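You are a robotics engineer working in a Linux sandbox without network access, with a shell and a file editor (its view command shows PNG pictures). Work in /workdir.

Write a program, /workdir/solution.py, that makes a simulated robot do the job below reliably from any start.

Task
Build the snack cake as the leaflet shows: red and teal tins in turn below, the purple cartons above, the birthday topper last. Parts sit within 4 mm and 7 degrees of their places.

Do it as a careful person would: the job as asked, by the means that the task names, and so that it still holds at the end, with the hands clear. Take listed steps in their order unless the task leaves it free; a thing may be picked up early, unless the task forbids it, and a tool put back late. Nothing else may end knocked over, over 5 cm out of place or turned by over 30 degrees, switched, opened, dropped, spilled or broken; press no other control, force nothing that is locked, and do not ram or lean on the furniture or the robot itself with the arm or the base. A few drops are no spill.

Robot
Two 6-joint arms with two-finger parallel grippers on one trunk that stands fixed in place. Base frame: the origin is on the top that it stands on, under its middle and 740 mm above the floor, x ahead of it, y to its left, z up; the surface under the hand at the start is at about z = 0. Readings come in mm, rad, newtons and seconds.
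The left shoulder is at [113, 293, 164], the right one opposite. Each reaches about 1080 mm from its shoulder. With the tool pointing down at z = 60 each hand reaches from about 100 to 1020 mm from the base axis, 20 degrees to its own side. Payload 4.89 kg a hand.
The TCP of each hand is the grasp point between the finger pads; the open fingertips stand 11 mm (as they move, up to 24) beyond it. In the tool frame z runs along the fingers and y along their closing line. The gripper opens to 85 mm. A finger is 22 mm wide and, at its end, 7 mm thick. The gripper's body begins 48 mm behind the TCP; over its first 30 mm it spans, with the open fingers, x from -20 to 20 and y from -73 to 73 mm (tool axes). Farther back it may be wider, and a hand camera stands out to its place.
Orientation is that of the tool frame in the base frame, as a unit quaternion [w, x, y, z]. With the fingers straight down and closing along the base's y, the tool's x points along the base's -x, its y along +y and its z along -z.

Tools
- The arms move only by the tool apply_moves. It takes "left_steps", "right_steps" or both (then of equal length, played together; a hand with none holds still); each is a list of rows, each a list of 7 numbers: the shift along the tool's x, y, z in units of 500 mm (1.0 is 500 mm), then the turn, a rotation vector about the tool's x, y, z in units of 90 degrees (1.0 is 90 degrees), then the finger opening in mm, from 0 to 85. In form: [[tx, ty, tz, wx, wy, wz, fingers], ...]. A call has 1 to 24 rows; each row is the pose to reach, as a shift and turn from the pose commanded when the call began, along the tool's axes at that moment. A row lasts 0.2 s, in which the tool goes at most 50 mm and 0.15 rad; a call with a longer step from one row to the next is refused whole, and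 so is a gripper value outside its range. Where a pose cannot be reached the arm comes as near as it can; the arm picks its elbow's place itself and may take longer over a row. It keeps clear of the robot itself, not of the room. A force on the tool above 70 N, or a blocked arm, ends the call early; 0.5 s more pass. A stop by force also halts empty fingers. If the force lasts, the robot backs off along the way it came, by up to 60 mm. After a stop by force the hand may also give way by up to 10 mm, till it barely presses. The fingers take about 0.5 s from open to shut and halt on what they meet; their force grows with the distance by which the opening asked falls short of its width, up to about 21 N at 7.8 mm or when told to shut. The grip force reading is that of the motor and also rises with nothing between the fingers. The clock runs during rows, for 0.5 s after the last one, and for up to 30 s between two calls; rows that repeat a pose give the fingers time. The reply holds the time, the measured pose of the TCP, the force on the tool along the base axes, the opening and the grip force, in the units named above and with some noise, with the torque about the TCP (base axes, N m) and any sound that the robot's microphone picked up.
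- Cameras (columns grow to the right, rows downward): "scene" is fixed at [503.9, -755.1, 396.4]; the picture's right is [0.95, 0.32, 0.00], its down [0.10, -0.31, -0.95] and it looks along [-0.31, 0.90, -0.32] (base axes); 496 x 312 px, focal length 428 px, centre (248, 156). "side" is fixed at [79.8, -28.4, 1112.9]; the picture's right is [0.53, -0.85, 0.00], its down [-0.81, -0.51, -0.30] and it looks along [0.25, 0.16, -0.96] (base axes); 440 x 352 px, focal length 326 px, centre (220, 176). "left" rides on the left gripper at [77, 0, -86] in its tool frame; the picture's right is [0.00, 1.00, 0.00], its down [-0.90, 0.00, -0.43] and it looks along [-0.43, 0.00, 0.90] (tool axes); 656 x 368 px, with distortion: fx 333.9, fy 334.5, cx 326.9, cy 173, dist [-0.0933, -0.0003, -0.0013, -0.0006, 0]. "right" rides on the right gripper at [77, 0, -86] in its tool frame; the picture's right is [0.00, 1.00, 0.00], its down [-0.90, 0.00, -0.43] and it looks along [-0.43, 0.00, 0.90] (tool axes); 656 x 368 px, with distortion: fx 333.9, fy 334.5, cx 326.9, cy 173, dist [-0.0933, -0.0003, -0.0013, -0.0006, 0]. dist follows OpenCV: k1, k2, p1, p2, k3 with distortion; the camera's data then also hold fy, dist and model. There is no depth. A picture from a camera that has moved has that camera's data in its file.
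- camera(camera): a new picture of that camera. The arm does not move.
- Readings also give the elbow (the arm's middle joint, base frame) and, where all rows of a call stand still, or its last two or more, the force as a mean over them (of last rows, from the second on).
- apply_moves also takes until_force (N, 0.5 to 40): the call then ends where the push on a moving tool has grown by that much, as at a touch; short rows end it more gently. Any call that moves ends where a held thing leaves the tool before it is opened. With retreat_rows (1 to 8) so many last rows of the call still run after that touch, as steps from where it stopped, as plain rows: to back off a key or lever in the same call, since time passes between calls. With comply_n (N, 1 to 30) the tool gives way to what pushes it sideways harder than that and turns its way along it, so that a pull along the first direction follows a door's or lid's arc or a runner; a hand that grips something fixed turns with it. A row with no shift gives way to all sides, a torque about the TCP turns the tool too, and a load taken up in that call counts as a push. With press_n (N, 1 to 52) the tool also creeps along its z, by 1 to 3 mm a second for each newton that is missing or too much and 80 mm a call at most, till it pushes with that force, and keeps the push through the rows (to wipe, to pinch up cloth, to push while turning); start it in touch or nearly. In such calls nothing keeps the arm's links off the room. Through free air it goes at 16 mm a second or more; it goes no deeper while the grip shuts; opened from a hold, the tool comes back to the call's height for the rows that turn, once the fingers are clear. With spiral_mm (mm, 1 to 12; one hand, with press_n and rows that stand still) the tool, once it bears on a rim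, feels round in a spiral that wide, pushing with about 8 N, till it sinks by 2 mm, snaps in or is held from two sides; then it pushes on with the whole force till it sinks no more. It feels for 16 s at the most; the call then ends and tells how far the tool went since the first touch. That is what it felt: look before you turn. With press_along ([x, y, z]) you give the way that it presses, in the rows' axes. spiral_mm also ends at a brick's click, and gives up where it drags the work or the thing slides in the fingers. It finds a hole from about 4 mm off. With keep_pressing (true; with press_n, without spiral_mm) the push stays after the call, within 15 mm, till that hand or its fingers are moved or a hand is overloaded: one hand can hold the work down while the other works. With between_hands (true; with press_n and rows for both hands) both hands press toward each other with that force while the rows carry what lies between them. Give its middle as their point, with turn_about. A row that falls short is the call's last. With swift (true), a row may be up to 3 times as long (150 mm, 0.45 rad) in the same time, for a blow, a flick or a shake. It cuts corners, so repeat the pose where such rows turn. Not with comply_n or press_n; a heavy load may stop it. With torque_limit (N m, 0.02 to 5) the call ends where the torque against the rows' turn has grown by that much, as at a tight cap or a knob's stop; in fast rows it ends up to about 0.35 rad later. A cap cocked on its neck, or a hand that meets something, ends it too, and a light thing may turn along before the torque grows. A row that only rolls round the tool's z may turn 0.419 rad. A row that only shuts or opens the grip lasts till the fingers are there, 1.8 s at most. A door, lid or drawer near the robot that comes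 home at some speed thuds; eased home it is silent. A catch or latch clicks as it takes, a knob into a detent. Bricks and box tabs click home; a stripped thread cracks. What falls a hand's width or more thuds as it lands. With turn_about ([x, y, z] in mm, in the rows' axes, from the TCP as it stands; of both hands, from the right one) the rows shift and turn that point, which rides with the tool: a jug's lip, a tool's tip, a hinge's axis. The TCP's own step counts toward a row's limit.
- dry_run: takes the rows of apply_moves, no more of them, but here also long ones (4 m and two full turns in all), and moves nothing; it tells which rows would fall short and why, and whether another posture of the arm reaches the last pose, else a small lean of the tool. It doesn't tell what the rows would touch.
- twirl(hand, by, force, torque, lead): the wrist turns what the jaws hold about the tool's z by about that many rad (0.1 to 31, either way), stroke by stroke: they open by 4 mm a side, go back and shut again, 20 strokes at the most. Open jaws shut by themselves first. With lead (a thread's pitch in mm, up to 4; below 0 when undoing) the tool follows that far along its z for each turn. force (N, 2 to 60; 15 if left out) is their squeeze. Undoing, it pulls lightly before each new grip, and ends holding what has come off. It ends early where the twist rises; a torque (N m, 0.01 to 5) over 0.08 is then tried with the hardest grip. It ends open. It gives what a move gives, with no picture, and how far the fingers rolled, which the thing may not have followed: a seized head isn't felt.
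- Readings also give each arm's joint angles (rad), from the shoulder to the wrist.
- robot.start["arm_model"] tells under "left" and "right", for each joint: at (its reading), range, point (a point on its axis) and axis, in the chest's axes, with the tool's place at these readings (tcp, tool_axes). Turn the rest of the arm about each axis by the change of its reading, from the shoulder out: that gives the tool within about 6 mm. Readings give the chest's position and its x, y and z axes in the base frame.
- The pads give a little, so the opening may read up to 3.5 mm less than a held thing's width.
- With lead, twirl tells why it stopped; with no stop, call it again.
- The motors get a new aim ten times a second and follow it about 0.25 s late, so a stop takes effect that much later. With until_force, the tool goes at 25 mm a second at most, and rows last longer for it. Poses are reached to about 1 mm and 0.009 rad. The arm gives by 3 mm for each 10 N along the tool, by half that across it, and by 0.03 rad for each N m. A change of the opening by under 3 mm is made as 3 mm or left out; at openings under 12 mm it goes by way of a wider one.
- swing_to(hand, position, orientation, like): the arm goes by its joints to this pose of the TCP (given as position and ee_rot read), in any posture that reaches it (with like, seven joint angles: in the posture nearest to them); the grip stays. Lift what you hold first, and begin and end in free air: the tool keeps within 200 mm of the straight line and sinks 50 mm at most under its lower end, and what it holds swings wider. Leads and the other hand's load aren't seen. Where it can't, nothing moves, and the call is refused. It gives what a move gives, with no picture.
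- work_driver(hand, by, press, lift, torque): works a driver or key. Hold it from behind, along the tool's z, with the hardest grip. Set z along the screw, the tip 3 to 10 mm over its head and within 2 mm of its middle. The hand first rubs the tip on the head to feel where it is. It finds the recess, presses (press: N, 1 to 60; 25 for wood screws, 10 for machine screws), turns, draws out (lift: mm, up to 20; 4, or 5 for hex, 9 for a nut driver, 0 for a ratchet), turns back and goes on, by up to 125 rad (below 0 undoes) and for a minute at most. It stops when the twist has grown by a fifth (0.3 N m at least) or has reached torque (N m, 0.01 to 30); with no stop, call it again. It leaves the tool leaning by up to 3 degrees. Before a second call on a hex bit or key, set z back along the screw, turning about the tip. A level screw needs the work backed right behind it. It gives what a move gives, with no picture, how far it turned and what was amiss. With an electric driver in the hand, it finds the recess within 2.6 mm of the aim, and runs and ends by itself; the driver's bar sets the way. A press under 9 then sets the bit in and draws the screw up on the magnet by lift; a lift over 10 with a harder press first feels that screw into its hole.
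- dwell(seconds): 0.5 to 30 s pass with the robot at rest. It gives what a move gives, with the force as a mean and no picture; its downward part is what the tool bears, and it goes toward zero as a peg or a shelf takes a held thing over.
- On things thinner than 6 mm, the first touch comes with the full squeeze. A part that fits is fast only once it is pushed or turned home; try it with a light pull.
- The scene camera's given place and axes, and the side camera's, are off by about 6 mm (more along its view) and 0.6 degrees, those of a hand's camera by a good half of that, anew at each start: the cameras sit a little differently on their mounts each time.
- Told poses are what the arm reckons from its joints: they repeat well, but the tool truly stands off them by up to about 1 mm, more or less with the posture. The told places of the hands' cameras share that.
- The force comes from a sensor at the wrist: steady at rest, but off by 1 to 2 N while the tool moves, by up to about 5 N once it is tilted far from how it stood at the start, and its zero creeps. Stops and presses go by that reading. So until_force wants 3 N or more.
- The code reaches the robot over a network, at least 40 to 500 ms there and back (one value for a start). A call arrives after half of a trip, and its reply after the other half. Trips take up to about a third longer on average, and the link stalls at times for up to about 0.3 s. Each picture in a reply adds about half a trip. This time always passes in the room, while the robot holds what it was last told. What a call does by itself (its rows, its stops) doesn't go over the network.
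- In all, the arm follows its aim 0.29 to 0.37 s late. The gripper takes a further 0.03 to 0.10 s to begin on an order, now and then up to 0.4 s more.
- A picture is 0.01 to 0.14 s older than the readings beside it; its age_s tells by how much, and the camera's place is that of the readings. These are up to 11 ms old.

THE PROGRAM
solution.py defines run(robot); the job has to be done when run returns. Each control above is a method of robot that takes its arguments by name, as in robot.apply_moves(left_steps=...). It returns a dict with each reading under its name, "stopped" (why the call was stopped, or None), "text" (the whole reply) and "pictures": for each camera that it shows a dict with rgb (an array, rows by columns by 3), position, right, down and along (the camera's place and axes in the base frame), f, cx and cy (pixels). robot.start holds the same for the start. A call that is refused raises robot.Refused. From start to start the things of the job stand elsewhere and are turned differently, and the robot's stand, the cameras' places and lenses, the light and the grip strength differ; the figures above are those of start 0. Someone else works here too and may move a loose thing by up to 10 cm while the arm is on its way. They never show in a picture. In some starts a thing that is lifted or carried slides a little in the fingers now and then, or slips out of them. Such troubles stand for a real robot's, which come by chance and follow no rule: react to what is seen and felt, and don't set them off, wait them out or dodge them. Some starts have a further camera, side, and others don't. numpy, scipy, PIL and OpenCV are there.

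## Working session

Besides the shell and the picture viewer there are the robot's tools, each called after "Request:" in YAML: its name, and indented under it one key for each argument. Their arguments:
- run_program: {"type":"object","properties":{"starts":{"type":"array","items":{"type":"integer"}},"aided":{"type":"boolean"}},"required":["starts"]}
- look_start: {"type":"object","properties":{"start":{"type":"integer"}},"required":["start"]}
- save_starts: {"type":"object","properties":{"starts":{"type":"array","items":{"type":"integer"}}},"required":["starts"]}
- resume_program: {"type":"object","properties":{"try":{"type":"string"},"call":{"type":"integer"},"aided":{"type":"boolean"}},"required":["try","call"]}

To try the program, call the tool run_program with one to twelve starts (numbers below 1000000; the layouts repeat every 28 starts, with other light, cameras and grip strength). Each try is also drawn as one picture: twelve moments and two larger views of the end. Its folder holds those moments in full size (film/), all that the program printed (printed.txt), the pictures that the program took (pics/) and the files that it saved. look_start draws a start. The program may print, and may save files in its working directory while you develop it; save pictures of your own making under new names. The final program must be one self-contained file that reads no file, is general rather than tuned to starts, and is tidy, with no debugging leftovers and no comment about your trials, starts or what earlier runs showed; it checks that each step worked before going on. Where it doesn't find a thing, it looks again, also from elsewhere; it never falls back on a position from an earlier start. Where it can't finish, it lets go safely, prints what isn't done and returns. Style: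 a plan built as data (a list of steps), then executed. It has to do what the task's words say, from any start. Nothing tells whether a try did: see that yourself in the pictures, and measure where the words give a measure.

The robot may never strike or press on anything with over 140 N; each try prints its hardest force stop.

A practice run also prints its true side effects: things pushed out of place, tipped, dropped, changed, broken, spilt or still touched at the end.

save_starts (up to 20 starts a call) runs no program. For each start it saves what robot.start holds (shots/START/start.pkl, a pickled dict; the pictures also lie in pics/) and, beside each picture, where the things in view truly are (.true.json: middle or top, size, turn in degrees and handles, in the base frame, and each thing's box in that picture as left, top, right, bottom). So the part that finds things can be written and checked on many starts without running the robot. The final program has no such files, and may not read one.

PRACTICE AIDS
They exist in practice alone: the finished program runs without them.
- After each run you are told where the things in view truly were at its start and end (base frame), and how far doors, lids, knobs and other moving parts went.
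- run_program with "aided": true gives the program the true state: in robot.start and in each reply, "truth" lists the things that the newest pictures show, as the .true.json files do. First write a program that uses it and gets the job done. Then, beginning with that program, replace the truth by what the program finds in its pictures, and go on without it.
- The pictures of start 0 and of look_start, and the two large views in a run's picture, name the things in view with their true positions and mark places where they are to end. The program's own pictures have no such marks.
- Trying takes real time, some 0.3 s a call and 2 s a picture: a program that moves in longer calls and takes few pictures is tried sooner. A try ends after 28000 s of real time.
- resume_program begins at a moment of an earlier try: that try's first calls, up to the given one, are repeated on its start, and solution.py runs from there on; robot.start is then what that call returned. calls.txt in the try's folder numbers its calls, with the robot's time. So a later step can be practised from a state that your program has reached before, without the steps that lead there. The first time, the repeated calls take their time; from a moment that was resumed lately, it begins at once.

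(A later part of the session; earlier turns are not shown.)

```bash
cd /workdir && cat src/40_vision.py src/45_find.py src/47_track.py
```

```text
# ---------------------------------------------------------------- pictures

PAINTS = {"table": (1.04, 1, 0.9), "dark": (1, 1, 1), "white": (1, 1, 1), "gold": (1.25, 1, 0.45),
          "pink": (1.5, 1, 1.15), "red": (1.9, 0.5, 0.5), "teal": (0.4, 1.1, 1.15),
          "purple": (1.1, 0.7, 1.7), "wood": (1.2, 1, 0.78), "yellow": (1.25, 1, 0.2),
          "paper": (0.96, 1, 1.08)}
PAINT_NAMES = list(PAINTS)
CHANNELS = np.array([[1, -1, 0], [0.5, 0.5, -1], [0.3, 0.4, 0.3]], np.float32)
CHROMA = np.array(list(PAINTS.values())) @ CHANNELS[:2].T


def span(start, rays, is_round, half):
    """Where rays enter and leave the endless prism of a solid's cross-section."""
    if is_round:
        a, b = (rays[:, :2] ** 2).sum(1), rays[:, :2] @ start[:2]
        root = np.sqrt(b * b - a * (start[:2] @ start[:2] - half[0] ** 2))
        return (-b - root) / a, (root - b) / a
    near, far = (-half[:2] - start[:2]) / rays[:, :2], (half[:2] - start[:2]) / rays[:, :2]
    return np.minimum(near, far).max(1), np.maximum(near, far).min(1)


def cast(eye, rays, solids):
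    """For each unit ray: the distance to what it meets, its paint and whether that is a top."""
    depth = np.full(len(rays), np.inf)
    paint, top = np.zeros(len(rays), int), np.zeros(len(rays), bool)
    for solid in solids:
        to, size = solid.frame[:3, 3] - eye, norm(solid.half)
        near = np.flatnonzero(rays @ to > math.sqrt(max(to @ to - size ** 2, 0)) - 1e-6)
        if not len(near):
            continue
        start, d = -to @ solid.frame[:3, :3], rays[near] @ solid.frame[:3, :3]
        with np.errstate(all="ignore"):
            enter, leave = span(start, d, solid.round, solid.half)
            ends = (solid.half[2] * np.array([[-1], [1]]) - start[2]) / d[:, 2]
            on_end, hit = ends.min(0) > enter, np.maximum(enter, ends.min(0))
            if solid.bore is not None:
                a, b = span(start, d, solid.round, solid.bore)
                hollow = (hit > a) & (hit < b)
                hit, on_end = np.where(hollow, b, hit), on_end & ~hollow
            met = (hit < np.minimum(leave, ends.max(0))) & (hit < depth[near]) & (hit > 0)
        near, on_end = near[met], on_end[met]
        depth[near], top[near] = hit[met], on_end & (solid.frame[2, 2] > 0.9)
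        paint[near] = np.where(on_end, *(PAINT_NAMES.index(p) for p in solid.paint))
    return depth, paint, top


def edge_points(solid, eye, step):
    """Points on a solid's edges and outline as seen from eye, and the edges' directions."""
    def spread(half):
        count = int(2 * half / step) + 1
        return (np.arange(count) + 0.5) / count * 2 - 1

    rows = []
    for half in (solid.half, solid.bore)[:1 if solid.bore is None else 2]:
        if solid.round:
            angle = np.pi * spread(np.pi * half[0])
            c, s, o = np.cos(angle), np.sin(angle), 0 * angle
            rows += [np.c_[c * half[0], s * half[0], o + z, -s, c, o] for z in (-half[2], half[2])]
            continue
        for axis, u, v in itertools.product(range(3), (-1, 1), (-1, 1)):
            w = spread(half[axis] - 0.5)[:, None] * (1 - 0.5 / half[axis])
            along = np.eye(3)[axis]
            rows.append(np.c_[(w * along + np.roll((0, u, v), axis)) * half, along + 0 * w])
    x, y, _ = carried(inverse(solid.frame), eye)
    radius, off_axis = solid.half[0], math.hypot(x, y)
    for side in (-1, 1) if solid.round and off_axis > 1.05 * radius else ():
        angle = math.atan2(y, x) + side * math.acos(radius / off_axis)
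        rows.append([(radius * math.cos(angle), radius * math.sin(angle), z, 0, 0, 1)
                     for z in spread(solid.half[2]) * solid.half[2]])
    rows = np.vstack(rows)
    return carried(solid.frame, rows[:, :3]), rows[:, 3:] @ solid.frame[:3, :3].T


@dataclass(eq=False)
class Camera:
    """What is learnt about a hand camera: how it sits on its mount and its colour cast."""
    mount: np.ndarray = field(default_factory=pose)
    gain: np.ndarray = field(default_factory=lambda: np.ones(3))

    def balance(self, views):
        """Sets the gain by the colour of the table between the two arms."""
        spots = np.array([(x, y, 0) for x in range(80, 440, 10) for y in range(-450, 520, 10)])
        rgb = np.vstack([view.lookup(view.rgb, at)[view.lookup(view.free, at) > 0]
                         for view in views for at in [view.pixels(spots)]]) + 1.0
        if len(rgb) > 100:
            self.gain = np.array(PAINTS["table"]) / np.median(rgb / rgb[:, 1:2], 0)


class View:
    """A hand camera's picture; free marks where the robot does not stand in the way."""

    def __init__(self, picture, camera, gap, beads):
        axes = np.array([picture["right"], picture["down"], picture["along"]]).T
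        self.told = pose(picture["position"], Rotation.from_matrix(axes).as_matrix())
        self.tool = self.told @ inverse(CAMERA)
        self.camera, self.rgb, self.dist = camera, picture["rgb"], picture["dist"]
        self.focal = np.array([picture["f"], picture["fy"]])
        self.centre = np.array([picture["cx"], picture["cy"]]) - 0.5
        self.free = np.zeros(self.rgb.shape[:2], np.uint8)
        self.free[3:-3, 3:-3] = 1
        for solid in finger_solids(gap):
            corners = self.pixels(solid.moved(self.tool).skin(), wide=True)
            cv2.fillConvexPoly(self.free, cv2.convexHull(corners.astype(np.int32)), 0)
        for middle, bead in zip(self.pixels(beads[:, :3], wide=True), beads):
            depth = (bead[:3] - self.eye) @ self.pose[:3, 2]
            if depth > bead[3] and abs(middle).max() < 900:
                cv2.circle(self.free, middle.astype(int), int(self.focal[0] * bead[3] / depth), 0, -1)

    @property
    def pose(self):
        return self.told @ self.camera.mount

    @property
    def eye(self):
        return self.pose[:3, 3]

    def imagined(self, tool):
        """The view that the same camera would have from another tool pose."""
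        view = copy.copy(self)
        view.told = tool @ CAMERA
        return view

    def channels(self):
        """Two colour differences and the brightness of each pixel."""
        return cv2.transform(self.rgb.astype(np.float32), CHANNELS * self.camera.gain)

    def clarity(self, points):
        """From 0 to 1, how well a small thing at each point would show."""
        rays = self.eye - points
        far = norm(rays, axis=1)
        whole = np.min([self.lookup(self.free, self.pixels(points + by))
                        for by in ((25, 25, 0), (-25, -25, 0), (25, -25, 90), (-25, 25, 90))], 0)
        return whole * np.minimum(500 * rays[:, 2] / far ** 2, 1)

    def pixels(self, points, wide=False):
        """Where points show; those far outside are set off the picture unless wide."""
        p = carried(inverse(self.pose), points)
        x, y = (p[..., :2] / np.maximum(p[..., 2:], 1)).T
        k1, k2, p1, p2, _ = self.dist
        r = np.minimum(x * x + y * y, 2.5)
        grow = 1 + k1 * r + k2 * r * r
        flat = np.stack([x * grow + 2 * p1 * x * y + p2 * (r + 2 * x * x),
                         y * grow + 2 * p2 * x * y + p1 * (r + 2 * y * y)]).T
        if not wide:
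            flat[(r.T >= 2.5) | (p[..., 2] < 20)] = -9
        return np.clip(flat, -9, 9) * self.focal + self.centre

    def lookup(self, image, pixels):
        """Values of an image at the nearest pixels; outside, those of its border."""
        column = np.clip(pixels[..., 0] + 0.5, 0, image.shape[1] - 1).astype(int)
        return image[np.clip(pixels[..., 1] + 0.5, 0, image.shape[0] - 1).astype(int), column]

    def edges(self, thing, scene):
        """A thing's visible edges: points, shifts across them of a pixel, colour steps there."""
        eye, own = self.eye, thing.solids("looks")
        step = 4 * norm(own[-1].frame[:3, 3] - eye) / self.focal[0]
        points, along = map(np.vstack, zip(*(edge_points(s, eye, step) for s in own)))
        once = np.unique(points.round(2), axis=0, return_index=True)[1]
        points, along = points[once], along[once]
        rays = points - eye
        far = norm(rays, axis=1, keepdims=True)
        across = np.cross(rays / far, along)
        keep = (self.lookup(self.free, self.pixels(points)) > 0) & (norm(across, axis=1) > 0.2)
        points, rays, far, across = points[keep], rays[keep], far[keep], across[keep]
        across *= far / self.focal[0] / norm(across, axis=1, keepdims=True)
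        fan = (rays + across * np.array([0, -2.5, -0.7, 0.7, 2.5])[:, None, None]) / far
        solids = own + [s for other in scene if other is not thing for s in other.solids("looks")]
        depth, paint, top = (a.reshape(5, -1) for a in cast(eye, fan.reshape(-1, 3), solids))
        chroma = CHROMA[paint]
        tint = np.c_[chroma[3] - chroma[2], 0 * far]
        faint = norm(tint, axis=1) < 0.2
        tint[faint] = np.outer(top[3] * 0.5 - top[2] * 0.5, (0, 0, 1))[faint]
        plain = (norm(chroma[[1, 4]] - chroma[[2, 3]], axis=2) < 0.15).all(0)
        keep = (depth[0] > far[:, 0] - 1) & plain & tint.any(1)
        return points[keep], across[keep], tint[keep]

    def profiles(self, points, across, tint, reach):
        """How strongly the picture shows each edge at half-pixel offsets within reach."""
        offsets = np.arange(-reach - 3, reach + 3.1, 0.5)
        at = self.pixels(points)
        normal = self.pixels(points + across) - at
        along = normal[:, ::-1] * (-1, 1)
        spots = (at[:, None] + normal[:, None] * offsets[:, None]).astype(np.float32)
        image = self.channels()
        values = sum(cv2.remap(image, spots + (k * along[:, None]).astype(np.float32), None,
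                               cv2.INTER_LINEAR, borderMode=cv2.BORDER_REPLICATE) for k in (-1, 0, 1))
        colour = np.einsum("nkc,nc->nk", values, tint / (tint ** 2).sum(1, keepdims=True))
        slope = ndimage.gaussian_filter1d(colour, 1.6, axis=1, order=1)
        return (8 * slope / (values[..., 2].mean(1, keepdims=True) + 15))[:, 6:-6]


# ---------------------------------------------------------------- fitting shapes to pictures

ON_TABLE = np.array([6, 6, 0.4, 0, 0, 0.2])
MOUNT_SLACK = np.array([3, 3, 3, 0.006, 0.006, 0.006])


def leverage(points, across, frame):
    """Pixels that edges move across themselves for a shift and turn along a frame's axes."""
    push = across / (across ** 2).sum(1, keepdims=True)
    return np.c_[push @ frame[:3, :3], np.cross(points - frame[:3, 3], push) @ frame[:3, :3]]


def peaks(profiles, reach):
    """Offset of the best edge in each profile, and whether there is a clear one."""
    offsets = np.linspace(-reach, reach, profiles.shape[1])[1:-1]
    a, b, c = profiles[:, :-2], profiles[:, 1:-1], profiles[:, 2:]
    merit = ((b >= a) & (b >= c) & (b > 0.2)) * b * np.exp(-0.5 * (offsets / reach) ** 2)
    best = np.arange(len(merit)), merit.argmax(1)
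    fine = 0.25 * (a - c)[best] / np.minimum((a - 2 * b + c)[best], -1e-6)
    return offsets[best[1]] + np.clip(fine, -0.5, 0.5), merit[best] > 0


def voted(profiles, rows, reach):
    """Among many trial moves, the one that lays the most edges on edges of the picture."""
    trials = np.random.default_rng(0).normal(size=(3000, rows.shape[1]))
    trials *= np.linspace(0, 1.3, len(trials))[:, None]
    few = slice(None, None, len(rows) // 400 + 1)
    merit = np.pad(ndimage.gaussian_filter1d(np.clip(profiles[few], 0, 0.6), 2.5), ((0, 0), (1, 1)))
    column = np.clip(2 * (trials @ rows[few].T + reach) + 1.5, 0, merit.shape[1] - 1).astype(int)
    return trials[merit[np.arange(len(merit)), column].mean(1).argmax()]


def fit(things, views, scene, slack=ON_TABLE, frame=None, reach=10, mount_slack=np.zeros(6)):
    """Moves each thing till its edges lie on those in the pictures.

    slack: how far it may be off along and about the axes of frame (default: upright, at the
    thing). With mount_slack, the camera is set right too. Returns the share of the edge points
    that were found in place, and their number.
    """
    frames = [pose(t.pose[:3, 3]) if frame is None else frame for t in things]
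    first, mount = [t.pose for t in things], views[0].camera.mount
    scale = np.r_[np.tile(slack, len(things)), mount_slack]
    move = np.zeros(len(scale))
    for search in (reach, 5, 3, 2):
        rows, profiles = [], []
        for (k, thing), view in itertools.product(enumerate(things), views):
            points, across, tint = view.edges(thing, scene)
            if len(points):
                block = np.zeros((len(points), len(scale)))
                block[:, 6 * k:6 * k + 6] = leverage(points, across, frames[k])
                block[:, -6:] = -leverage(points, across, view.pose)
                rows.append(block * scale)
                profiles.append(view.profiles(points, across, tint, search))
        if not rows:
            return 0.0, 0
        rows, profiles = np.vstack(rows), np.vstack(profiles)
        offsets, found = peaks(profiles, search)
        step = 0 * move
        if search > 5:
            step = voted(profiles, rows, search)
        for _ in range(0 if search > 5 else 6):
            weight = found / (1 + ((offsets - rows @ step) / (0.25 * search)) ** 2)
            step = np.linalg.solve(rows.T * weight @ rows + np.eye(len(move)),
                                   rows.T @ (weight * offsets) - move)
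        move += step
        moves = [nudged(pose(), delta) for delta in (move * scale).reshape(-1, 6)]
        for thing, start, at, by in zip(things, first, frames, moves):
            thing.pose = at @ by @ inverse(at) @ start
        views[0].camera.mount = mount @ moves[-1]
    return float(np.mean(found & (abs(offsets - rows @ step) < 1))), len(rows)
# ---------------------------------------------------------------- finding things in pictures

TABLE_FROM, TABLE_TO = (-30, -560), (670, 1000)
HUES = {"red": (-5, 38, 0.25, 9), "wood": (34, 64, 0.13, 0.5), "gold": (58, 135, 0.15, 9),
        "teal": (-178, -125, 0.2, 9), "purple": (-95, -40, 0.2, 9), "paper": (-160, -70, 0.07, 0.3)}
CREDIBLE, CONVINCING = 1.0, 1.35


def table_grid(step):
    x, y = np.meshgrid(*(np.arange(a, b, step) for a, b in zip(TABLE_FROM, TABLE_TO)))
    return np.c_[x.ravel(), y.ravel(), np.zeros(x.size)]


def painted(view, kind):
    """1 where a view shows the colour of a kind's tell, 0 where not, nan where it can't tell."""
    channels = cv2.GaussianBlur(view.channels(), (0, 0), 1)
    tint = channels[..., :2] / (channels[..., 2:] + 5) - CHROMA[0].astype(np.float32)
    hue, strength = np.degrees(np.arctan2(tint[..., 1], tint[..., 0])), norm(tint, axis=2)
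    low, high, least, most = HUES[kind.tell.paint[0]]
    shown = (hue > low) & (hue < high) & (strength > least) & (strength < most)
    glare = ~shown & (view.rgb[..., :2].min(2) > 238)
    return np.where((view.free > 0) & ~glare, shown, np.float32("nan"))


def covered(view, things):
    """The pixels of a view that the things take up."""
    mask = np.zeros_like(view.free)
    for solid in (solid for thing in things for solid in thing.solids("hull")):
        outline = view.pixels(solid.skin())
        outline = outline[outline[:, 0] > -2000]
        if len(outline):
            cv2.fillConvexPoly(mask, cv2.convexHull(outline.astype(np.int32)), 1)
    return cv2.dilate(mask, np.ones((11, 11), np.uint8)) > 0


def likeness(kind, poses, clues):
    """For each pose: how well the colour in the clues fills the tell and ends at its outline.

    clues maps views to what painted gives. Also returns the share of the tell that each shows.
    """
    tell = kind.tell
    step = tell.half.max() / 2.5
    inner = np.vstack([replace(tell, half=share * tell.half).skin(step) for share in (0.4, 0.8)])
    wider = replace(tell, half=tell.half + np.minimum(tell.half / 2, 25))
    probes = np.vstack([inner, edge_points(wider, tell.frame[:3, 3], step)[0]])
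    points = probes @ poses[:, :3, :3].transpose(0, 2, 1) + poses[:, None, :3, 3]
    values = np.array([view.lookup(clue, view.pixels(points)) for view, clue in clues.items()])
    known, values = ~np.isnan(values), np.nan_to_num(values)
    inside, outside = slice(len(inner)), slice(len(inner), None)
    fill = values[..., inside].sum((0, 2)) / (known[..., inside].sum((0, 2)) + 1)
    spill = (values[..., outside].sum((0, 2)) + 1) / (known[..., outside].sum((0, 2)) + 2)
    return fill - spill, known.mean(2)


def places(kind, rest, clues):
    """The poses, resting this way, whose colours fit best, each with a clear view of it."""
    tell, size = kind.tell.moved(rest), kind.tell.half.max()
    spots = table_grid(np.clip(size / 6, 2.5, 12)) + tell.frame[2, 3] * UP
    spots = spots[np.any([view.lookup(ndimage.maximum_filter(clue > 0, int(size / 5) + 1) * view.free,
                                      view.pixels(spots)) for view, clue in clues.items()], 0)]
    turns = [0] if tell.round and lean(tell.frame) < 1 else range(0, 180, 15)
    if not len(spots):
        return
    turned = [pose(turn=spin("z", a)) @ shifted(rest, -tell.frame[:3, 3]) for a in turns]
    poses, spots = np.tile(turned, (len(spots), 1, 1)), np.repeat(spots, len(turns), 0)
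    poses[:, :3, 3] += spots
    batches = [likeness(kind, batch, clues) for batch in np.array_split(poses, len(poses) // 2000 + 1)]
    scores, shares = (np.concatenate(parts, -1) for parts in zip(*batches))
    scores[shares.max(0) < 0.65] = 0
    for _ in range(3):
        best = scores.argmax()
        if scores[best] < 0.25:
            return
        merits = shares[:, best] ** 4 / norm([view.eye for view in clues] - spots[best], axis=1)
        for k in np.argsort(-merits)[:2]:
            if merits[k] > 0.3 * merits.max():
                yield poses[best], list(clues)[k]
        scores[norm(spots - spots[best], axis=1) < size] = 0


def find_leaflet(clues):
    """The leaflet, by the strip of table that its foot covers in every view; or None."""
    x, y = np.meshgrid(np.arange(380, 700, 4.0), np.arange(TABLE_FROM[1], TABLE_TO[1], 4.0))
    spots = np.dstack([x, y, 0 * x])
    shown = np.array([view.lookup(clue, view.pixels(spots)) for view, clue in clues.items()])
    paper = np.nansum(2 * shown - 1, 0) / (np.isfinite(shown).sum(0) + 0.2)
    offsets = np.dstack(np.meshgrid(np.arange(-64, 65, 4.0), np.arange(-260, 261, 4.0), 0.0))
    best, merit = None, 0.5
    for turn in np.arange(-10, 10.1, 1):
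        depth, side, _ = np.moveaxis(offsets @ spin("z", turn), 2, 0)
        near = (abs(depth) < 18) & (abs(side) < 250)
        strip = near * np.where((depth > 0) & (abs(side) < 210), 1.0, -1.0) / near.sum()
        scores = cv2.filter2D(paper.astype(np.float32), -1, strip, borderType=cv2.BORDER_CONSTANT)
        scores[x > 620] = 0
        if scores.max() > merit:
            best = Thing(LEAFLET, pose(spots.reshape(-1, 3)[scores.argmax()], spin("z", turn)))
            merit = scores.max()
    log("find leaflet", merit, best and best.pose[:3, 3], best and heading(best.pose))
    return best


def find(kind, views, scene, fallen):
    """A thing of this kind that the views show besides those of the scene, or None.

    With fallen it may also lie on its side.
    """
    clues = {view: painted(view, kind) for view in views}
    for view, clue in clues.items():
        clue[(clue > 0) & covered(view, scene)] = np.nan
    if kind is LEAFLET:
        return find_leaflet(clues)
    best, merit = None, CREDIBLE
    for rest in (pose(kind.foot * UP), *kind.rests * fallen):
        if lean(rest) > 1:
            turns = (0, 180) if kind.tell.half.max() > 10 else range(0, 360, 15)
        else:
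            turns = range(0, kind.period or 1, 15) if kind.tell.round and not kind.faced else (0,)
        for place, view in places(kind, rest, clues) if merit < CONVINCING else ():
            pivot = pose((place @ kind.tell.frame)[:3, 3])
            for turn in turns:
                thing = Thing(kind, pivot @ pose(turn=spin("z", turn)) @ inverse(pivot) @ place)
                share, count = fit([thing], [view], scene)
                score = share * count / (count + 10) + likeness(kind, thing.pose[None], clues)[0][0]
                if share > 0.35 and score - lean(rest) / 900 > merit:
                    best, merit = thing, score - lean(rest) / 900
    log("find", kind.name, merit, best and best.pose[:3, 3], best and lean(best.pose))
    return best


def is_gone(thing, view, scene):
    """Whether a view plainly shows that a thing is not where it was."""
    clue = painted(view, thing.kind)
    clue[covered(view, [other for other in scene if other is not thing])] = np.nan
    score, share = likeness(thing.kind, thing.pose[None], {view: clue})
    return share.max() > 0.6 and score[0] < 0.2
# ---------------------------------------------------------------- following a part in the fingers

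IN_HAND = np.array([3, 0.4, 5, 0.006, 0.1, 0.01])
SLIDES = np.array([(x, 0, z, 0, turn, 0) for x in np.arange(-7.5, 8, 1.5) for z in range(-16, 17, 2)
                   for turn in np.arange(-0.28, 0.3, 0.04)])
COARSE, FINE = 2.6, 1.1


def relief(view, blur):
    """The pattern of a picture, freed from light and shade."""
    free = view.free.astype(np.float32)
    image = cv2.transform(np.log(view.rgb + np.float32(12)), CHANNELS) * free[..., None]
    fine, coarse = (cv2.GaussianBlur(image, (0, 0), size)
                    / (cv2.GaussianBlur(free, (0, 0), size)[..., None] + 1e-3) for size in (blur, 2.5 * blur))
    return np.tanh(12 * (fine - coarse)) * free[..., None]


def sampled(image, pixels):
    """Values of an image between its pixels, for rows of places."""
    return cv2.remap(image, pixels.astype(np.float32), None, cv2.INTER_LINEAR)


def agreement(values, pattern):
    return (values * pattern).sum((1, 2)) / np.sqrt((values ** 2).sum((1, 2)) * (pattern ** 2).sum() + 1)


def in_sight(eye, points, scene):
    """Which points have no thing of the scene before or close beside them."""
    solids = [replace(s, half=s.half + 1.5) for thing in scene for s in thing.solids("hull")]
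    far = norm(points - eye, axis=1)
    return cast(eye, (points - eye) / far[:, None], solids)[0] > far


class Portrait:
    """How a part looked as it was gripped; by this its slides in the fingers are measured."""

    def __init__(self, view, thing, scene):
        x, y = np.mgrid[-1:1:0.004, -0.5:0.6:0.004].reshape(2, -1)
        rays = np.c_[x, y, np.ones(len(x))] @ view.pose[:3, :3].T
        rays /= norm(rays, axis=1, keepdims=True)
        depth = cast(view.eye, rays, thing.solids("looks"))[0]
        points = view.eye + (rays * depth[:, None])[depth < np.inf]
        points = points[in_sight(view.eye, points, scene) & (view.lookup(view.free, view.pixels(points)) > 0)]
        points = points[::len(points) // 30000 + 1]
        self.patterns = {blur: sampled(relief(view, blur), view.pixels(points)[None])[0]
                         for blur in (COARSE, FINE)}
        vivid = np.argsort(-norm(self.patterns[FINE], axis=1))[:np.clip(len(points) // 2, 600, 3000)]
        self.points = carried(inverse(thing.pose), points[vivid])
        self.patterns = {blur: pattern[vivid] for blur, pattern in self.patterns.items()}

    def match(self, view, grip, scene):
        """The part's pose in the tool's frame now, and from 0 to 1 how well the picture agrees."""
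        seen = in_sight(view.eye, carried(view.tool @ grip, self.points), scene)
        if seen.sum() < 150:
            return grip, 0.0
        points = carried(grip, self.points[seen])
        images = {blur: relief(view, blur) for blur in self.patterns}
        patterns = {blur: pattern[seen] for blur, pattern in self.patterns.items()}

        def shown(blur, moves, few=slice(None)):
            turns = Rotation.from_rotvec(moves[:, 3:]).as_matrix().transpose(0, 2, 1)
            moved = carried(view.tool, points[few] @ turns + moves[:, None, :3])
            return sampled(images[blur], view.pixels(moved))

        def refined(move):
            probes = np.vstack([np.zeros(6), np.diag([0.2, 0.2, 0.3, 0.003, 0.003, 0.006])])
            for blur in (COARSE,) * 5 * bool(move.any()) + (FINE,) * 6:
                here, *near = shown(blur, move + probes).reshape(7, -1)
                rows, misfit = (near - here).T * IN_HAND / probes.sum(0), patterns[blur].ravel() - here
                weight = 0.5 / (1 + (misfit / 0.3) ** 2)
                move = move + IN_HAND * np.linalg.solve(rows.T * weight @ rows + np.eye(6),
                                                        rows.T @ (weight * misfit) - move / IN_HAND)
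            return move

        few = slice(None, None, len(points) // 500 + 1)
        votes = agreement(shown(COARSE, SLIDES, few), patterns[COARSE][few])
        still = np.zeros(6)
        moves = np.array([still, *map(refined, (still, *SLIDES[np.argsort(-votes)[:3]]))])
        scores = agreement(shown(FINE, moves), patterns[FINE])
        best = np.argmin((1.05 - scores) * (1 + 0.25 * np.minimum(norm(moves / IN_HAND, axis=1), 1) ** 0.5))
        return nudged(pose(), moves[best]) @ grip, float(scores[best])
```

```bash
cd /workdir && cat src/50_arm.py src/60_grips.py
```

```text
# ---------------------------------------------------------------- moving the arms

ROOM_FROM, ROOM_TO = np.array([-480, -720, -99]), np.array([672, 1100, 690])
TRAVEL_ROOM, SNUG_ROOM = 14.0, 2.0
LIMB_ROOM, SELF_ROOM = np.array([2.0, 4, 10, 10]), 12.0
FIRM_SQUEEZE, SOFT_SQUEEZE, SPARE_OPENING = 8.0, 3.0, 14.0
FELT, LIGHT_GRIP, STRONG_HAND, RECOGNISED = 0.45, 1.9, 27.0, 0.27
JOINT_WEIGHTS = np.array([50, 40, 30, 20, 20, 8])
AIM_GRAIN = np.array([0.6, 0.6, 0.6, 0.005, 0.005, 0.005])


class Trouble(Exception):
    """Something did not go as it should; the message says what."""


def nearest(solids, centres, radii, cap=40.0):
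    """Distance, up to cap, of spheres (n, m, 3) with radii (m) from the nearest solid."""
    points, radii = centres.reshape(-1, 3), np.tile(radii, len(centres))
    gaps = np.full(len(points), cap)
    for solid in solids:
        extent = abs(solid.frame[:3, :3]) @ solid.half + cap
        near = np.flatnonzero(abs(points[:, 2] - solid.frame[2, 3]) < extent[2] + radii)
        near = near[(abs(points[near, :2] - solid.frame[:2, 3]) - extent[:2]).max(1) < radii[near]]
        gaps[near] = np.minimum(gaps[near], solid.distance(points[near]) - radii[near])
    return gaps.reshape(centres.shape[:2])


def stretch(start, goal):
    """Close-set postures on the joints' straight way from start to goal."""
    return np.linspace(start, goal, int(abs(goal - start) @ JOINT_WEIGHTS) + 2)


def rod(a, b, radius):
    x, y, z = b - a
    turn = Rotation.from_euler("ZY", (math.atan2(y, x), math.atan2(math.hypot(x, y), z)))
    return drum(2 * radius, -radius, norm(b - a) + radius, at=pose(a, turn.as_matrix()))


class Arm:
    """One arm with its hand and camera. While it carries load, grip is the load's pose in it."""

    def __init__(self, cell, side):
        self.cell, self.side = cell, side
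        self.linkage = Linkage(cell.reading["arm_model"][side], cell.reading["chest position"])
        self.camera, self.views, self.misses = Camera(), [], []
        self.aim, self.opening, self.span = self.pose, WIDE_OPEN, WIDE_OPEN
        self.load = self.grip = self.portrait = self.strength = None
        self.tracked = False

    def read(self, name):
        return np.array(self.cell.reading[f"{self.side}_{name}"], float)

    @property
    def pose(self):
        turn = Rotation.from_quat(np.roll(self.read("ee_rot"), -1))
        return pose(self.read("position"), turn.as_matrix())

    @property
    def joints(self):
        return np.delete(self.read("joint angles"), 2)

    @property
    def gap(self):
        return float(np.clip(self.read("finger_gap"), 0, WIDE_OPEN))

    @property
    def other(self):
        return next(arm for arm in self.cell.arms if arm.side != self.side)

    def solids(self, q):
        tools, rods = self.linkage.layout(q)
        return ([rod(*ends, radius + SELF_ROOM) for ends, radius in zip(rods[0], ROD_RADII)]
                + [box(190, 180, -150, 35, at=tools[0] @ pose((20, 0, 0)))])

    def beads(self, q, gap, cargo=None):
        """Centres (n, m, 3), radii and limbs of spheres that cover the arm, its hand and cargo."""
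        tools, rods = self.linkage.layout(q)
        centres, radii, limb = rod_beads(rods)
        hand = hand_beads(gap)
        if cargo is not None:
            hand = np.vstack([hand, np.c_[cargo, np.zeros(len(cargo))]])
        placed = hand[:, :3] @ tools[:, :3, :3].transpose(0, 2, 1) + tools[:, None, :3, 3]
        return np.hstack([centres, placed]), np.r_[radii, hand[:, 3]], np.r_[limb, [HAND] * len(hand)]

    def room(self, q, gap=None, cargo=None, ignore=None, alone=False, floor=0.0):
        """For each posture: the room between the hand, with its cargo points, and the things.

        It is negative where the arm would come too near anything else, or can't get there.
        With alone, the other arm is taken to have made way.
        """
        result, real = np.full(len(q), -99.0), ~np.isnan(q).any(1)
        if not real.any():
            return result
        rods = self.linkage.layout(q[real])[1]
        centres, radii, limb = self.beads(q[real], self.span if gap is None else gap, cargo)
        things = [solid for thing in self.cell.things if thing not in (ignore, self.load)
                  for solid in thing.solids("hull")]
        gaps = np.minimum(nearest(things, centres, radii),
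                          centres[..., 2] - radii - floor * (limb == HAND))
        spare = [gaps[:, limb < HAND] - LIMB_ROOM[limb[limb < HAND]],
                 np.minimum(centres - ROOM_FROM, ROOM_TO - centres).min(2) - radii]
        other = self.other.linkage.foot + ([] if alone else self.other.solids(self.other.joints))
        for body, far in ((self.cell.fixtures + other, limb >= UPPER), (self.linkage.foot, limb >= WRIST)):
            spare.append(nearest(body, centres[:, far], radii[far]) - SELF_ROOM)
        for k in np.flatnonzero(ROD_LIMBS < WRIST):
            far = limb >= max(ROD_LIMBS[k] + 2, WRIST)
            apart = rod_distance(centres[:, far], rods[:, k, 0], rods[:, k, 1])
            spare.append(apart - radii[far] - ROD_RADII[k] - SELF_ROOM)
        spare = np.hstack(spare).min(1)
        result[real] = np.where(spare < 0, spare, gaps[:, limb == HAND].min(1))
        return result

    def cargo(self):
        if self.load is None:
            return None
        return carried(self.grip, np.vstack([s.skin() for s in self.load.kind.hull]))

    def travel_room(self, q):
        """The room for travelling, which is done above anything that may stand on the table."""
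        return self.room(q, cargo=self.cargo(), floor=self.cell.clutter_height())

    def advance(self, start, goal):
        """The postures on the joints' straight way from start to goal, as far as it is free."""
        q = stretch(start, goal)
        room = self.travel_room(q)
        escape = room[0] - 1 + np.arange(len(q)) if room[0] < 0 else np.inf
        blocked = room < np.minimum(TRAVEL_ROOM, escape)
        blocked |= np.isnan(self.linkage.joints(self.linkage.layout(q)[0])).any(1)
        return q[:blocked.argmax()] if blocked.any() else q

    def joins(self, start, goal):
        way = self.advance(start, goal)
        return len(way) > 0 and np.allclose(way[-1], goal)

    def detour(self, starts, goals):
        """Postures that lead from one of starts to one of goals, by two growing random trees."""
        rng, trees = np.random.default_rng(0), ([[q] for q in starts], [[q] for q in goals])

        def grow(tree, target):
            path = min(tree, key=lambda p: abs(p[-1] - target) @ JOINT_WEIGHTS)
            way = self.advance(path[-1], target)
            if len(way) > 1:
                tree.append(path + [way[-1] if np.allclose(way[-1], target) else way[len(way) // 2]])
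                return tree[-1]
            return path

        for k in range(300):
            target = starts[-1] + rng.random(6) * (goals[-1] - starts[-1]) + rng.normal(0, 0.4, 6)
            one = grow(trees[k % 2], target)
            two = grow(trees[1 - k % 2], one[-1])
            if np.allclose(one[-1], two[-1]):
                path = (one + two[-2::-1])[::-1 if k % 2 else 1]
                for index in range(len(path) - 2, 0, -1):
                    if self.joins(path[index - 1], path[index + 1]):
                        del path[index]
                return path
        raise Trouble(f"the {self.side} arm has no free way")

    def exits(self, start):
        """Postures on a straight way up from a pose, from which the hand can travel."""
        out = (start[:3, 3] - self.linkage.shoulder) * (1, 1, 0)
        for way in (UP, -start[:3, 2], UP + 0.25 * out / norm(out), UP + 0.6 * out / norm(out)):
            q = self.linkage.joints([shifted(start, far * way) for far in range(0, 330, 10)])
            room = self.room(q, cargo=None if way is UP else self.cargo())
            passable = np.cumprod((room >= np.minimum(SNUG_ROOM, room[0] - 1 + np.arange(len(q))))
                                  & (room > -99)) > 0
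            free = q[passable & (self.travel_room(q) >= TRAVEL_ROOM)]
            if len(free):
                return free
        return q[:1] if -99 < room[0] < 0 else q[:0]

    def shut_pans(self, things):
        """The turns of the shoulder at which it would brush one of the things."""
        q = np.tile(self.joints, (120, 1))
        q[:, 0] = np.linspace(*self.linkage.limits[0], len(q))
        centres, radii, limb = rod_beads(self.linkage.layout(q)[1])
        solids, low = [solid for thing in things for solid in thing.solids("hull")], limb == SHOULDER
        return q[nearest(solids, centres[:, low], radii[low]).min(1) < LIMB_ROOM[SHOULDER], 0]

    def free_pans(self):
        """The range through which the shoulder can turn."""
        shut, now = self.shut_pans(self.cell.things), self.joints[0]
        return max(shut[shut < now - 0.06], default=-9), min(shut[shut > now + 0.06], default=9)

    def route(self, start, goal):
        """Legs between two poses: straight out, across by the joints, and straight in."""
        starts, goals = self.exits(start), self.exits(goal)
        if not (len(starts) and len(goals)) or self.room(self.linkage.joints(goal))[0] < -1:
            raise Trouble(f"the {self.side} arm can't reach")
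        heights = [self.linkage.layout(q)[0][:, 2, 3] for q in (starts, goals)]
        for height in (0, max(heights[0][0], heights[1][0]), 220, 270, 320, 360):
            path = [q[abs(z - height).argmin()] for q, z in zip((starts, goals), heights)]
            if self.joins(*path):
                break
        else:
            path = self.detour(starts[::3], goals[::3])
        legs = [list(self.linkage.layout(stretch(a, b))[0]) for a, b in zip(path, path[1:])]
        return [between(start, legs[0][0]), *legs, between(legs[-1][-1], goal)]

    def play(self, poses, **options):
        """Runs one row for each pose; returns why the call was stopped, if it was."""
        steps = [change(pose(), inverse(self.aim) @ T) for T in poses]
        rows = [[*map(float, np.r_[s[:3] / 500, s[3:] / (np.pi / 2)]), max(float(self.opening), 0.0)]
                for s in steps]
        try:
            self.cell.reading = self.cell.robot.apply_moves(**{self.side + "_steps": rows}, **options)
        except self.cell.robot.Refused as refusal:
            raise Trouble(f"a move was refused: {refusal}") from refusal
        stopped = self.cell.reading["stopped"]
        self.aim = self.pose if stopped or "press_n" in options else poses[-1]
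        return stopped

    def follow(self, legs, pace=42.0, **options):
        """Goes along legs of close-set poses, coming to rest at the end of each.

        Returns whether it got to the end; only with until_force it may stop before.
        """
        rows, last = [], self.aim
        for leg in legs:
            if len(leg) < 2 or abs(change(leg[0], leg[-1]) * (1, 1, 1, 99, 99, 99)).max() < 0.01:
                continue
            for here, ahead in zip(leg, leg[1:]):
                step = change(last, ahead)
                if norm(step[:3]) > pace or norm(step[3:]) > min(pace / 80, 0.14):
                    rows, last = rows + [here], here
            rows, last = rows + [leg[-1]] * 3, leg[-1]
        for k in range(0, len(rows), 21):
            stopped = self.play(rows[k:k + 21], **options)
            if stopped and "until_force" in options:
                log("  stop", k, stopped[:90])
                return False
            if stopped:
                raise Trouble(f"the {self.side} arm was stopped: {stopped}")
        off = change(self.pose, self.aim)
        self.aim = nudged(self.pose, np.clip(off, -AIM_GRAIN, AIM_GRAIN))
        if norm(off[:3]) > 4 or norm(off[3:]) > 0.04:
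            self.misses.append(last)
            raise Trouble(f"the {self.side} arm fell short")
        return True

    def go(self, goal):
        self.follow(self.route(self.aim, goal))

    def open_among(self, poses):
        return np.reshape(poses, (-1, 4, 4))[self.travel_room(self.linkage.joints(poses)) >= TRAVEL_ROOM]

    def go_to_any(self, goals):
        """Goes to the first of the poses that is free and has a free way, if there is one."""
        for goal in self.open_among(goals)[:4]:
            try:
                legs = self.route(self.aim, goal)
            except Trouble:
                continue
            return self.follow(legs)
        return False

    def perches(self):
        """Postures to wait in, with the hand high above the table."""
        low, high = np.clip(self.free_pans(), -2.3, 1.2)
        return np.array([(pan, lift, bend, lift + bend, np.pi / 2, 0)
                         for pan in np.linspace(low + 0.08, high - 0.08, 11)
                         for lift, bend in ((0, 1.65), (-0.3, 1.9), (-0.55, 2.05))])

    def retire(self):
        """Goes to the nearest perch that is well away from all things."""
        q = self.perches()
        q = q[self.travel_room(q) > 2 * TRAVEL_ROOM]
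        self.go_to_any(self.linkage.layout(q[np.argsort(abs(q - self.joints) @ JOINT_WEIGHTS)])[0])

    def make_way(self, poses):
        """Goes aside from where the other arm will be at these tool poses, if it can."""
        busy = self.other.linkage.joints(poses)
        busy = busy[~np.isnan(busy).any(1)]
        passing = (busy + np.vstack([self.other.joints, busy])[:-1]) / 2
        centres, radii, _ = self.other.beads(np.vstack([busy, passing]), WIDE_OPEN)
        q = self.perches()
        q = np.vstack([self.joints, q[self.travel_room(q) >= TRAVEL_ROOM]])
        apart = np.array([nearest(self.solids(posture), centres, radii, 110) for posture in q])
        cost = norm(110 - apart.min(1), axis=1) + abs(q - q[0]) @ JOINT_WEIGHTS
        cost[apart[:, :len(busy)].min((1, 2), initial=99) < SELF_ROOM] = np.inf
        better = np.argsort(cost)[:(cost < cost[0]).sum()]
        return self.go_to_any(self.linkage.layout(q)[0][better]) or cost[0] < np.inf

    def glide(self, goals, pace=25.0, **options):
        """Goes straight from each pose to the next."""
        legs = [between(a, b, min(8.0, pace / 3)) for a, b in zip([self.aim, *goals], goals)]
        return self.follow(legs, pace, **options)

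    def withdraw(self):
        """Lifts the hand from among the things."""
        for q in self.exits(self.aim)[:1]:
            self.glide(self.linkage.layout(q)[0], 42)

    def fingers(self, opening):
        self.opening = opening
        self.play([self.aim] * 2)
        self.span = self.gap

    def gauge(self):
        """Shuts the empty fingers to learn how hard they grip."""
        self.fingers(0)
        self.strength = float(self.read("grasp_force"))
        self.fingers(WIDE_OPEN)

    def close_on(self, width, soft):
        """Grips what is between the fingers.

        They creep up on a soft thing. A weak hand then squeezes; a strong one would crush it so.
        """
        if soft:
            strong, under = self.strength > STRONG_HAND, 1.0
            for attempt in range(10):
                self.fingers(width - under)
                force = self.read("grasp_force")
                log("  touch", under, self.gap, force)
                if force > (LIGHT_GRIP - attempt / 12 if strong else FELT):
                    break
                under += 0.25 if force < FELT else 0.08
                self.fingers(width + 4)
            if not strong and self.holds():
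                self.fingers(self.opening - SOFT_SQUEEZE)
        else:
            self.fingers(width - FIRM_SQUEEZE)
        log("  gap", self.gap, self.read("grasp_force"))
        if not self.holds() or abs(self.gap + 1 - width) > 3.5:
            raise Trouble("the fingers did not close on it")

    def holds(self):
        return self.read("grasp_force") > FELT and self.gap > 2

    def let_go(self):
        self.load = None
        self.fingers(min(self.gap + SPARE_OPENING, WIDE_OPEN))

    def outlook(self):
        """A view with nothing but the fingers in it, to judge where to look from."""
        picture = self.cell.robot.start["pictures"][self.side]
        return View(picture, self.camera, self.gap, np.zeros((0, 4)))

    def look(self):
        """Takes a picture with this hand's camera, and measures in it how the load is held."""
        beads = []
        for arm in self.cell.arms:
            centres, radii, limb = arm.beads(arm.joints, arm.gap)
            beads.append(np.c_[centres[0], radii + 8][(limb < HAND) | (arm is not self)])
        picture = self.cell.robot.camera(camera=self.side)["pictures"][self.side]
        self.views.append(View(picture, self.camera, self.gap, np.vstack(beads)))
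        if self.load:
            grip, score = self.portrait.match(self.views[-1], self.grip, self.cell.besides(self.load))
            log("  load", score, change(self.grip, grip), self.read("grasp_force"))
            self.tracked = score > RECOGNISED
            self.grip = grip if self.tracked else self.grip
            self.load.pose = self.views[-1].tool @ self.grip
        return self.views[-1]
# ---------------------------------------------------------------- choosing grips

@dataclass
class Grasp:
    """A way to take a thing: tool is the tool's pose in the thing's frame."""
    cost: float
    arm: Arm
    thing: Thing
    tool: np.ndarray
    width: float
    seat: np.ndarray = None


def alike(kind):
    """The turns about its z that leave a kind looking the same."""
    return [pose(turn=spin("z", a)) for a in range(0, 360, int(kind.period) or 15)]


def holds(kind, tilt):
    """(cost, tool pose in the thing's frame, width) of the holds with this tilt, either way."""
    for (turn, width, height), lean_by, back in itertools.product(
            kind.holds, {tilt, -tilt}, (0, 5, 10)):
        tool = pose((0, 0, height), spin("z", turn) @ TOOL_DOWN @ spin("y", lean_by))
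        tool = tool @ pose((0, 0, PAD_LENGTH / 2 - fingertip(width) - back))
        yield (tilt + 3 * abs(lean_by - kind.tilt)) / 15 + back / 5, tool, width


def strain(arm, tools, width, thing, pans):
    """How awkward it is to stand at each tool pose and to work the fingers there."""
    tools = np.array(tools)
    q = arm.linkage.joints(tools)
    q[(q[:, 0] < pans[0]) | (q[:, 0] > pans[1])] = np.nan
    room = arm.room(q, width + SPARE_OPENING, alone=True)
    left = room >= SNUG_ROOM
    room[left] = np.minimum(room[left], arm.room(q[left], width, ignore=thing, alone=True))
    cost = 12 / np.maximum(room, 1) + (q[:, 5] / 2.2) ** 4 + (q[:, 2] - 1.8) ** 2
    cost += np.maximum(-tools[:, 1, 3] * np.sign(arm.linkage.shoulder[1]), 0) / 150
    cost += 8 * (norm((tools[:, :3, 3] - arm.other.linkage.shoulder)[:, :2], axis=1) < 280)
    for miss in arm.misses:
        cost += 20 * (norm((tools - miss)[:, :3] * (1, 1, 1, 0.02), axis=(1, 2)) < 0.8)
    return np.where(room >= SNUG_ROOM, cost, np.inf)


def grasps(arms, thing, seat):
    """The ways for one of the arms to take a thing and to set it on seat, the best first."""
    kind, found = thing.kind, []
    turns, pans = alike(kind), {arm: arm.free_pans() for arm in arms}
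    swing = np.array([[abs(wrapped(heading(seat @ b) - heading(thing.pose @ a))) for b in turns]
                      for a in turns])
    swing = swing / 180 + 20 * kind.faced * (swing > 90)
    for tilt in range(0, 90, 15):
        for (cost, tool, width), arm in itertools.product(holds(kind, tilt), arms):
            taking = strain(arm, [thing.pose @ t @ tool for t in turns], width, thing, pans[arm])
            if taking.min() == np.inf:
                continue
            setting = strain(arm, [seat @ t @ tool for t in turns], width, None, pans[arm])
            total = cost + taking[:, None] + setting + swing
            a, b = np.unravel_index(total.argmin(), total.shape)
            if total[a, b] < np.inf:
                found.append(Grasp(total[a, b], arm, thing, turns[a] @ tool, width,
                                   seat @ turns[b] @ inverse(turns[a])))
        found.sort(key=lambda grasp: grasp.cost)
        while found and found[0].cost < 3 + min(cost for cost, _, _ in holds(kind, tilt + 15)):
            yield found.pop(0)
    yield from found
```

```bash
cd /workdir && cat src/70_cell.py src/80_plan.py
```

```text
# ---------------------------------------------------------------- looking at the table

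STAND = Kind("mast foot", MAST_FOOT, MAST_FOOT, None, 360)
UNSEEN = Kind("unseen", [], [box(240, 1700, 0, 285, at=pose((580, 200, 0)))], None, 360)
CLUTTER_HEIGHT = 102.0


class Cell:
    """The robot, and what it knows of the things on the table.

    lost lists the things that have to be found: their kind, and where they last were if known.
    """

    def __init__(self, robot, kinds):
        self.robot, self.reading = robot, robot.start
        self.things, self.lost = [Thing(STAND, pose())], [Thing(kind, None) for kind in kinds]
        self.fixtures = [MAST] + [drum(100, -50, 50, at=pose(picture["position"]))
                                  for name, picture in robot.start["pictures"].items()
                                  if name not in ("left", "right")]
        self.arms = [Arm(self, side) for side in ("left", "right")]
        self.random = np.random.default_rng(0)

    def all(self, kind):
        return [thing for thing in self.things if thing.kind is kind]

    def besides(self, thing):
        return [other for other in self.things if other is not thing]

    def nearest_arm(self, point):
        return min(self.arms, key=lambda arm: norm(arm.linkage.shoulder - point))

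    def clutter_height(self):
        """How high a thing may stand where none is known to be."""
        tops = [s.frame[2, 3] + s.half[2] for t in self.lost if t.kind.tell is BOARD.tell for s in t.kind.hull]
        return max([CLUTTER_HEIGHT, *tops])

    def lose(self, thing):
        self.things.remove(thing)
        self.lost.append(thing)

    def detect(self, views, fallen):
        """Finds lost things in the views, the large ones first."""
        absent = []
        for thing in sorted(self.lost, key=lambda t: -t.kind.tell.half.max()):
            found = thing.kind not in absent and find(thing.kind, views, self.things, fallen)
            if not found:
                absent.append(thing.kind)
                continue
            thing.pose = found.pose
            self.lost.remove(thing)
            self.things.append(thing)
            if thing.kind is TOPPER and lean(thing.pose) < 20:
                self.things = [other for other in self.things if other.kind is not HOLDER]
                self.things.append(Thing(HOLDER, shifted(thing.pose, -TOPPER.foot * UP)))

    def scout(self, spots, interest):
        """Takes the picture that shows most of the interesting spots; lowers their interest."""
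        offers = []
        for arm in self.arms:
            low, high = np.clip(arm.free_pans(), *np.clip(arm.linkage.limits[0], -1.6, 1.1))
            q = self.random.uniform((low, -0.8, 1.2, -0.7, 1.05, -2.4), (high, 0.4, 2.3, 0.7, 2.1, 2.4), (500, 6))
            q[:, 3] += q[:, 1] + q[:, 2]
            outlook = arm.outlook()
            for goal in arm.open_among(arm.linkage.layout(q)[0])[:120]:
                shown = outlook.imagined(goal).clarity(spots)
                travel = abs(arm.linkage.joints(goal)[0] - arm.joints) @ JOINT_WEIGHTS
                offers.append((shown @ interest / (1200 * bool(arm.load) + 400 + travel), arm, goal, shown))
        for _, arm, goal, shown in sorted(offers, key=lambda offer: -offer[0])[:12]:
            try:
                legs = arm.route(arm.aim, goal)
            except Trouble:
                continue
            arm.follow(legs)
            view = arm.look()
            interest *= 1 - 0.7 * view.clarity(spots) - 0.2 * shown
            return view
        raise Trouble("there is no place to look from")

    def survey(self):
        """The first look round. The shoulders stay put, as a thing may stand in their way."""
        unseen, spots = Thing(UNSEEN, pose()), table_grid(25)
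        limits = [arm.linkage.limits.copy() for arm in self.arms]
        self.things.append(unseen)
        for arm in self.arms:
            arm.linkage.limits[0] = arm.joints[0] + (-0.03, 0.03)
        hands = np.mean([arm.aim[:3, 3] for arm in self.arms], 0) * (0.5, 1, 0)
        interest = np.exp(-(norm((spots - hands) * (1.5, 1, 0), axis=1) / 700) ** 2)
        views = []
        for count in (8, 3, 3):
            views += [self.scout(spots, interest) for _ in range(count)]
            for arm in self.arms:
                arm.camera.balance(arm.views or [arm.look()])
            self.things.remove(unseen)
            self.detect(views, False)
            self.things.append(unseen)
            if not self.lost:
                break
        if self.all(LEAFLET):
            self.things.remove(unseen)
        for arm, saved in zip(self.arms, limits):
            arm.linkage.limits = saved

    def search(self):
        """Looks for the lost things, first where they last were and then all over the table."""
        spots, views = table_grid(25), []
        interest = np.full(len(spots), 0.01)
        for thing in self.lost:
            if thing.pose is not None:
                interest += 1 / (1 + (norm((spots - thing.pose[:3, 3])[:, :2], axis=1) / 130) ** 4)
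        for count in (1, 1, 2, 3, 4, 4):
            views += [self.scout(spots, interest) for _ in range(count)]
            for view in views[-count:]:
                self.review(view)
            self.detect(views[-8:], True)
            if not self.lost:
                return
        raise Trouble("can't find the " + " or the ".join(thing.kind.name for thing in self.lost))

    def measure(self, thing, view, slack=ON_TABLE, reach=14):
        """Sets a standing thing's pose right, if a view shows it well enough."""
        holders = [holder for holder in self.all(HOLDER) if thing.kind is TOPPER
                   and norm(holder.pose[:3, 3] - thing.pose[:3, 3]) < 10]
        trial = Thing(TOPPER_IN_HOLDER if holders else thing.kind, thing.pose)
        scene = [other for other in self.besides(thing) if other not in holders]
        share, count = fit([trial], [view], scene, slack, reach=reach)
        log("  see", thing.kind.name, (share, count), change(thing.pose, trial.pose))
        if share < 0.5 * min(reach / 10, 1) or count < 30:
            return False
        for holder in holders:
            holder.pose = shifted(trial.pose, -TOPPER.foot * UP)
        thing.pose = trial.pose
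        return True

    def review(self, view, near=None):
        """Notes which parts have left their places, and measures those near a point anew."""
        for thing in list(self.things):
            if not thing.kind.holds or any(thing is arm.load for arm in self.arms):
                continue
            if near is not None and norm((thing.pose[:3, 3] - near)[:2]) < 150 and self.measure(thing, view):
                continue
            if is_gone(thing, view, self.things):
                log("gone", thing.kind.name, thing.pose[:3, 3])
                self.lose(thing)

    def vantage(self, arm, thing, near):
        """A picture of a thing from a pose above near that shows much of it."""
        offsets = itertools.product((0, -50, 50, 110), (0, -60, 60, -120, 120), (0, 40, 90, 130))
        ahead = spin("z", heading(near @ pose(turn=spin("z", 90))) - 90)
        goals, merits = arm.open_among([shifted(near, ahead @ by) for by in offsets]), []
        outlook = arm.outlook()
        for goal in goals:
            if arm.load:
                arm.load.pose = goal @ arm.grip
            points = outlook.imagined(goal).edges(thing, self.things)[0]
            merits.append(math.log(len(points) + 1) - norm(change(near, goal)[:3]) / 150)
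        if not arm.go_to_any(goals[np.argsort(merits)[::-1]]):
            raise Trouble(f"the {arm.side} arm has no place to look from")
        return arm.look()

    def calibrate(self, arm):
        """Learns how a camera sits on its hand, by turning the hand over a large part."""
        large = [t for t in self.things if t.kind.tell in (BOARD.tell, MIDDLE_TIER.tell)]
        target = min(large, key=lambda t: abs(norm(t.pose[:3, 3] - arm.linkage.shoulder) - 520))
        x, y, _ = target.pose[:3, 3] - arm.linkage.shoulder
        above = target.pose[:3, 3] + 145 * UP
        goals = [pose(above + rise * UP, spin("z", math.degrees(math.atan2(y, x)) + turn) @ TOOL_DOWN)
                 for turn, rise in ((0, 110), (-115, 0), (0, 0), (115, 0))]
        arm.other.make_way(goals)
        views = []
        for goal in goals:
            if arm.go_to_any([shifted(goal, rise * UP) for rise in (0, 40, 80)]):
                views.append(arm.look())
        for reach in (8, 5):
            score = fit(large + self.all(TOP_TIER), views + arm.views[:4], self.things, ON_TABLE / 2,
                        reach=reach, mount_slack=MOUNT_SLACK)
        log("mount", arm.side, len(views), score, np.round(change(pose(), arm.camera.mount) * (1, 1, 1, 1e3, 1e3, 1e3), 1))
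# ---------------------------------------------------------------- the plan

@dataclass(eq=False)
class Step:
    """Set a part on its base. Steps of one stage may come in any order.

    seat: its pose in the base's frame; depth: how far it goes in;
    tip: by how many degrees it is tipped to find its socket, if it is too soft to feel for it;
    play: by how many degrees it can be turned in its seat;
    part: once it sits, the part in the board's frame.
    """
    stage: int
    kind: Kind
    base: Kind
    seat: np.ndarray
    depth: float
    tip: float = 0.0
    play: float = 0.0
    part: Thing = None


def make_plan():
    return [
        Step(1, PILLAR, BOARD, pose(16 * UP), depth=22),
        *(Step(2, TEAL_TIN if k % 2 else RED_TIN, BOARD, around(68, angle, 16), depth=10.5, tip=12)
          for k, angle in enumerate(TIN_ANGLES)),
        Step(3, MIDDLE_TIER, PILLAR, pose(89.7 * UP), depth=14, play=1.5),
        *(Step(4, CARTON, MIDDLE_TIER, around(50, angle, 6) @ around(0, 90), depth=10, tip=10)
          for angle in CARTON_ANGLES),
        Step(5, TOP_TIER, MIDDLE_TIER, pose(69.6 * UP), depth=13, play=1.5),
        Step(6, TOPPER, TOP_TIER, pose(20 * UP), depth=24, play=10),
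    ]
```

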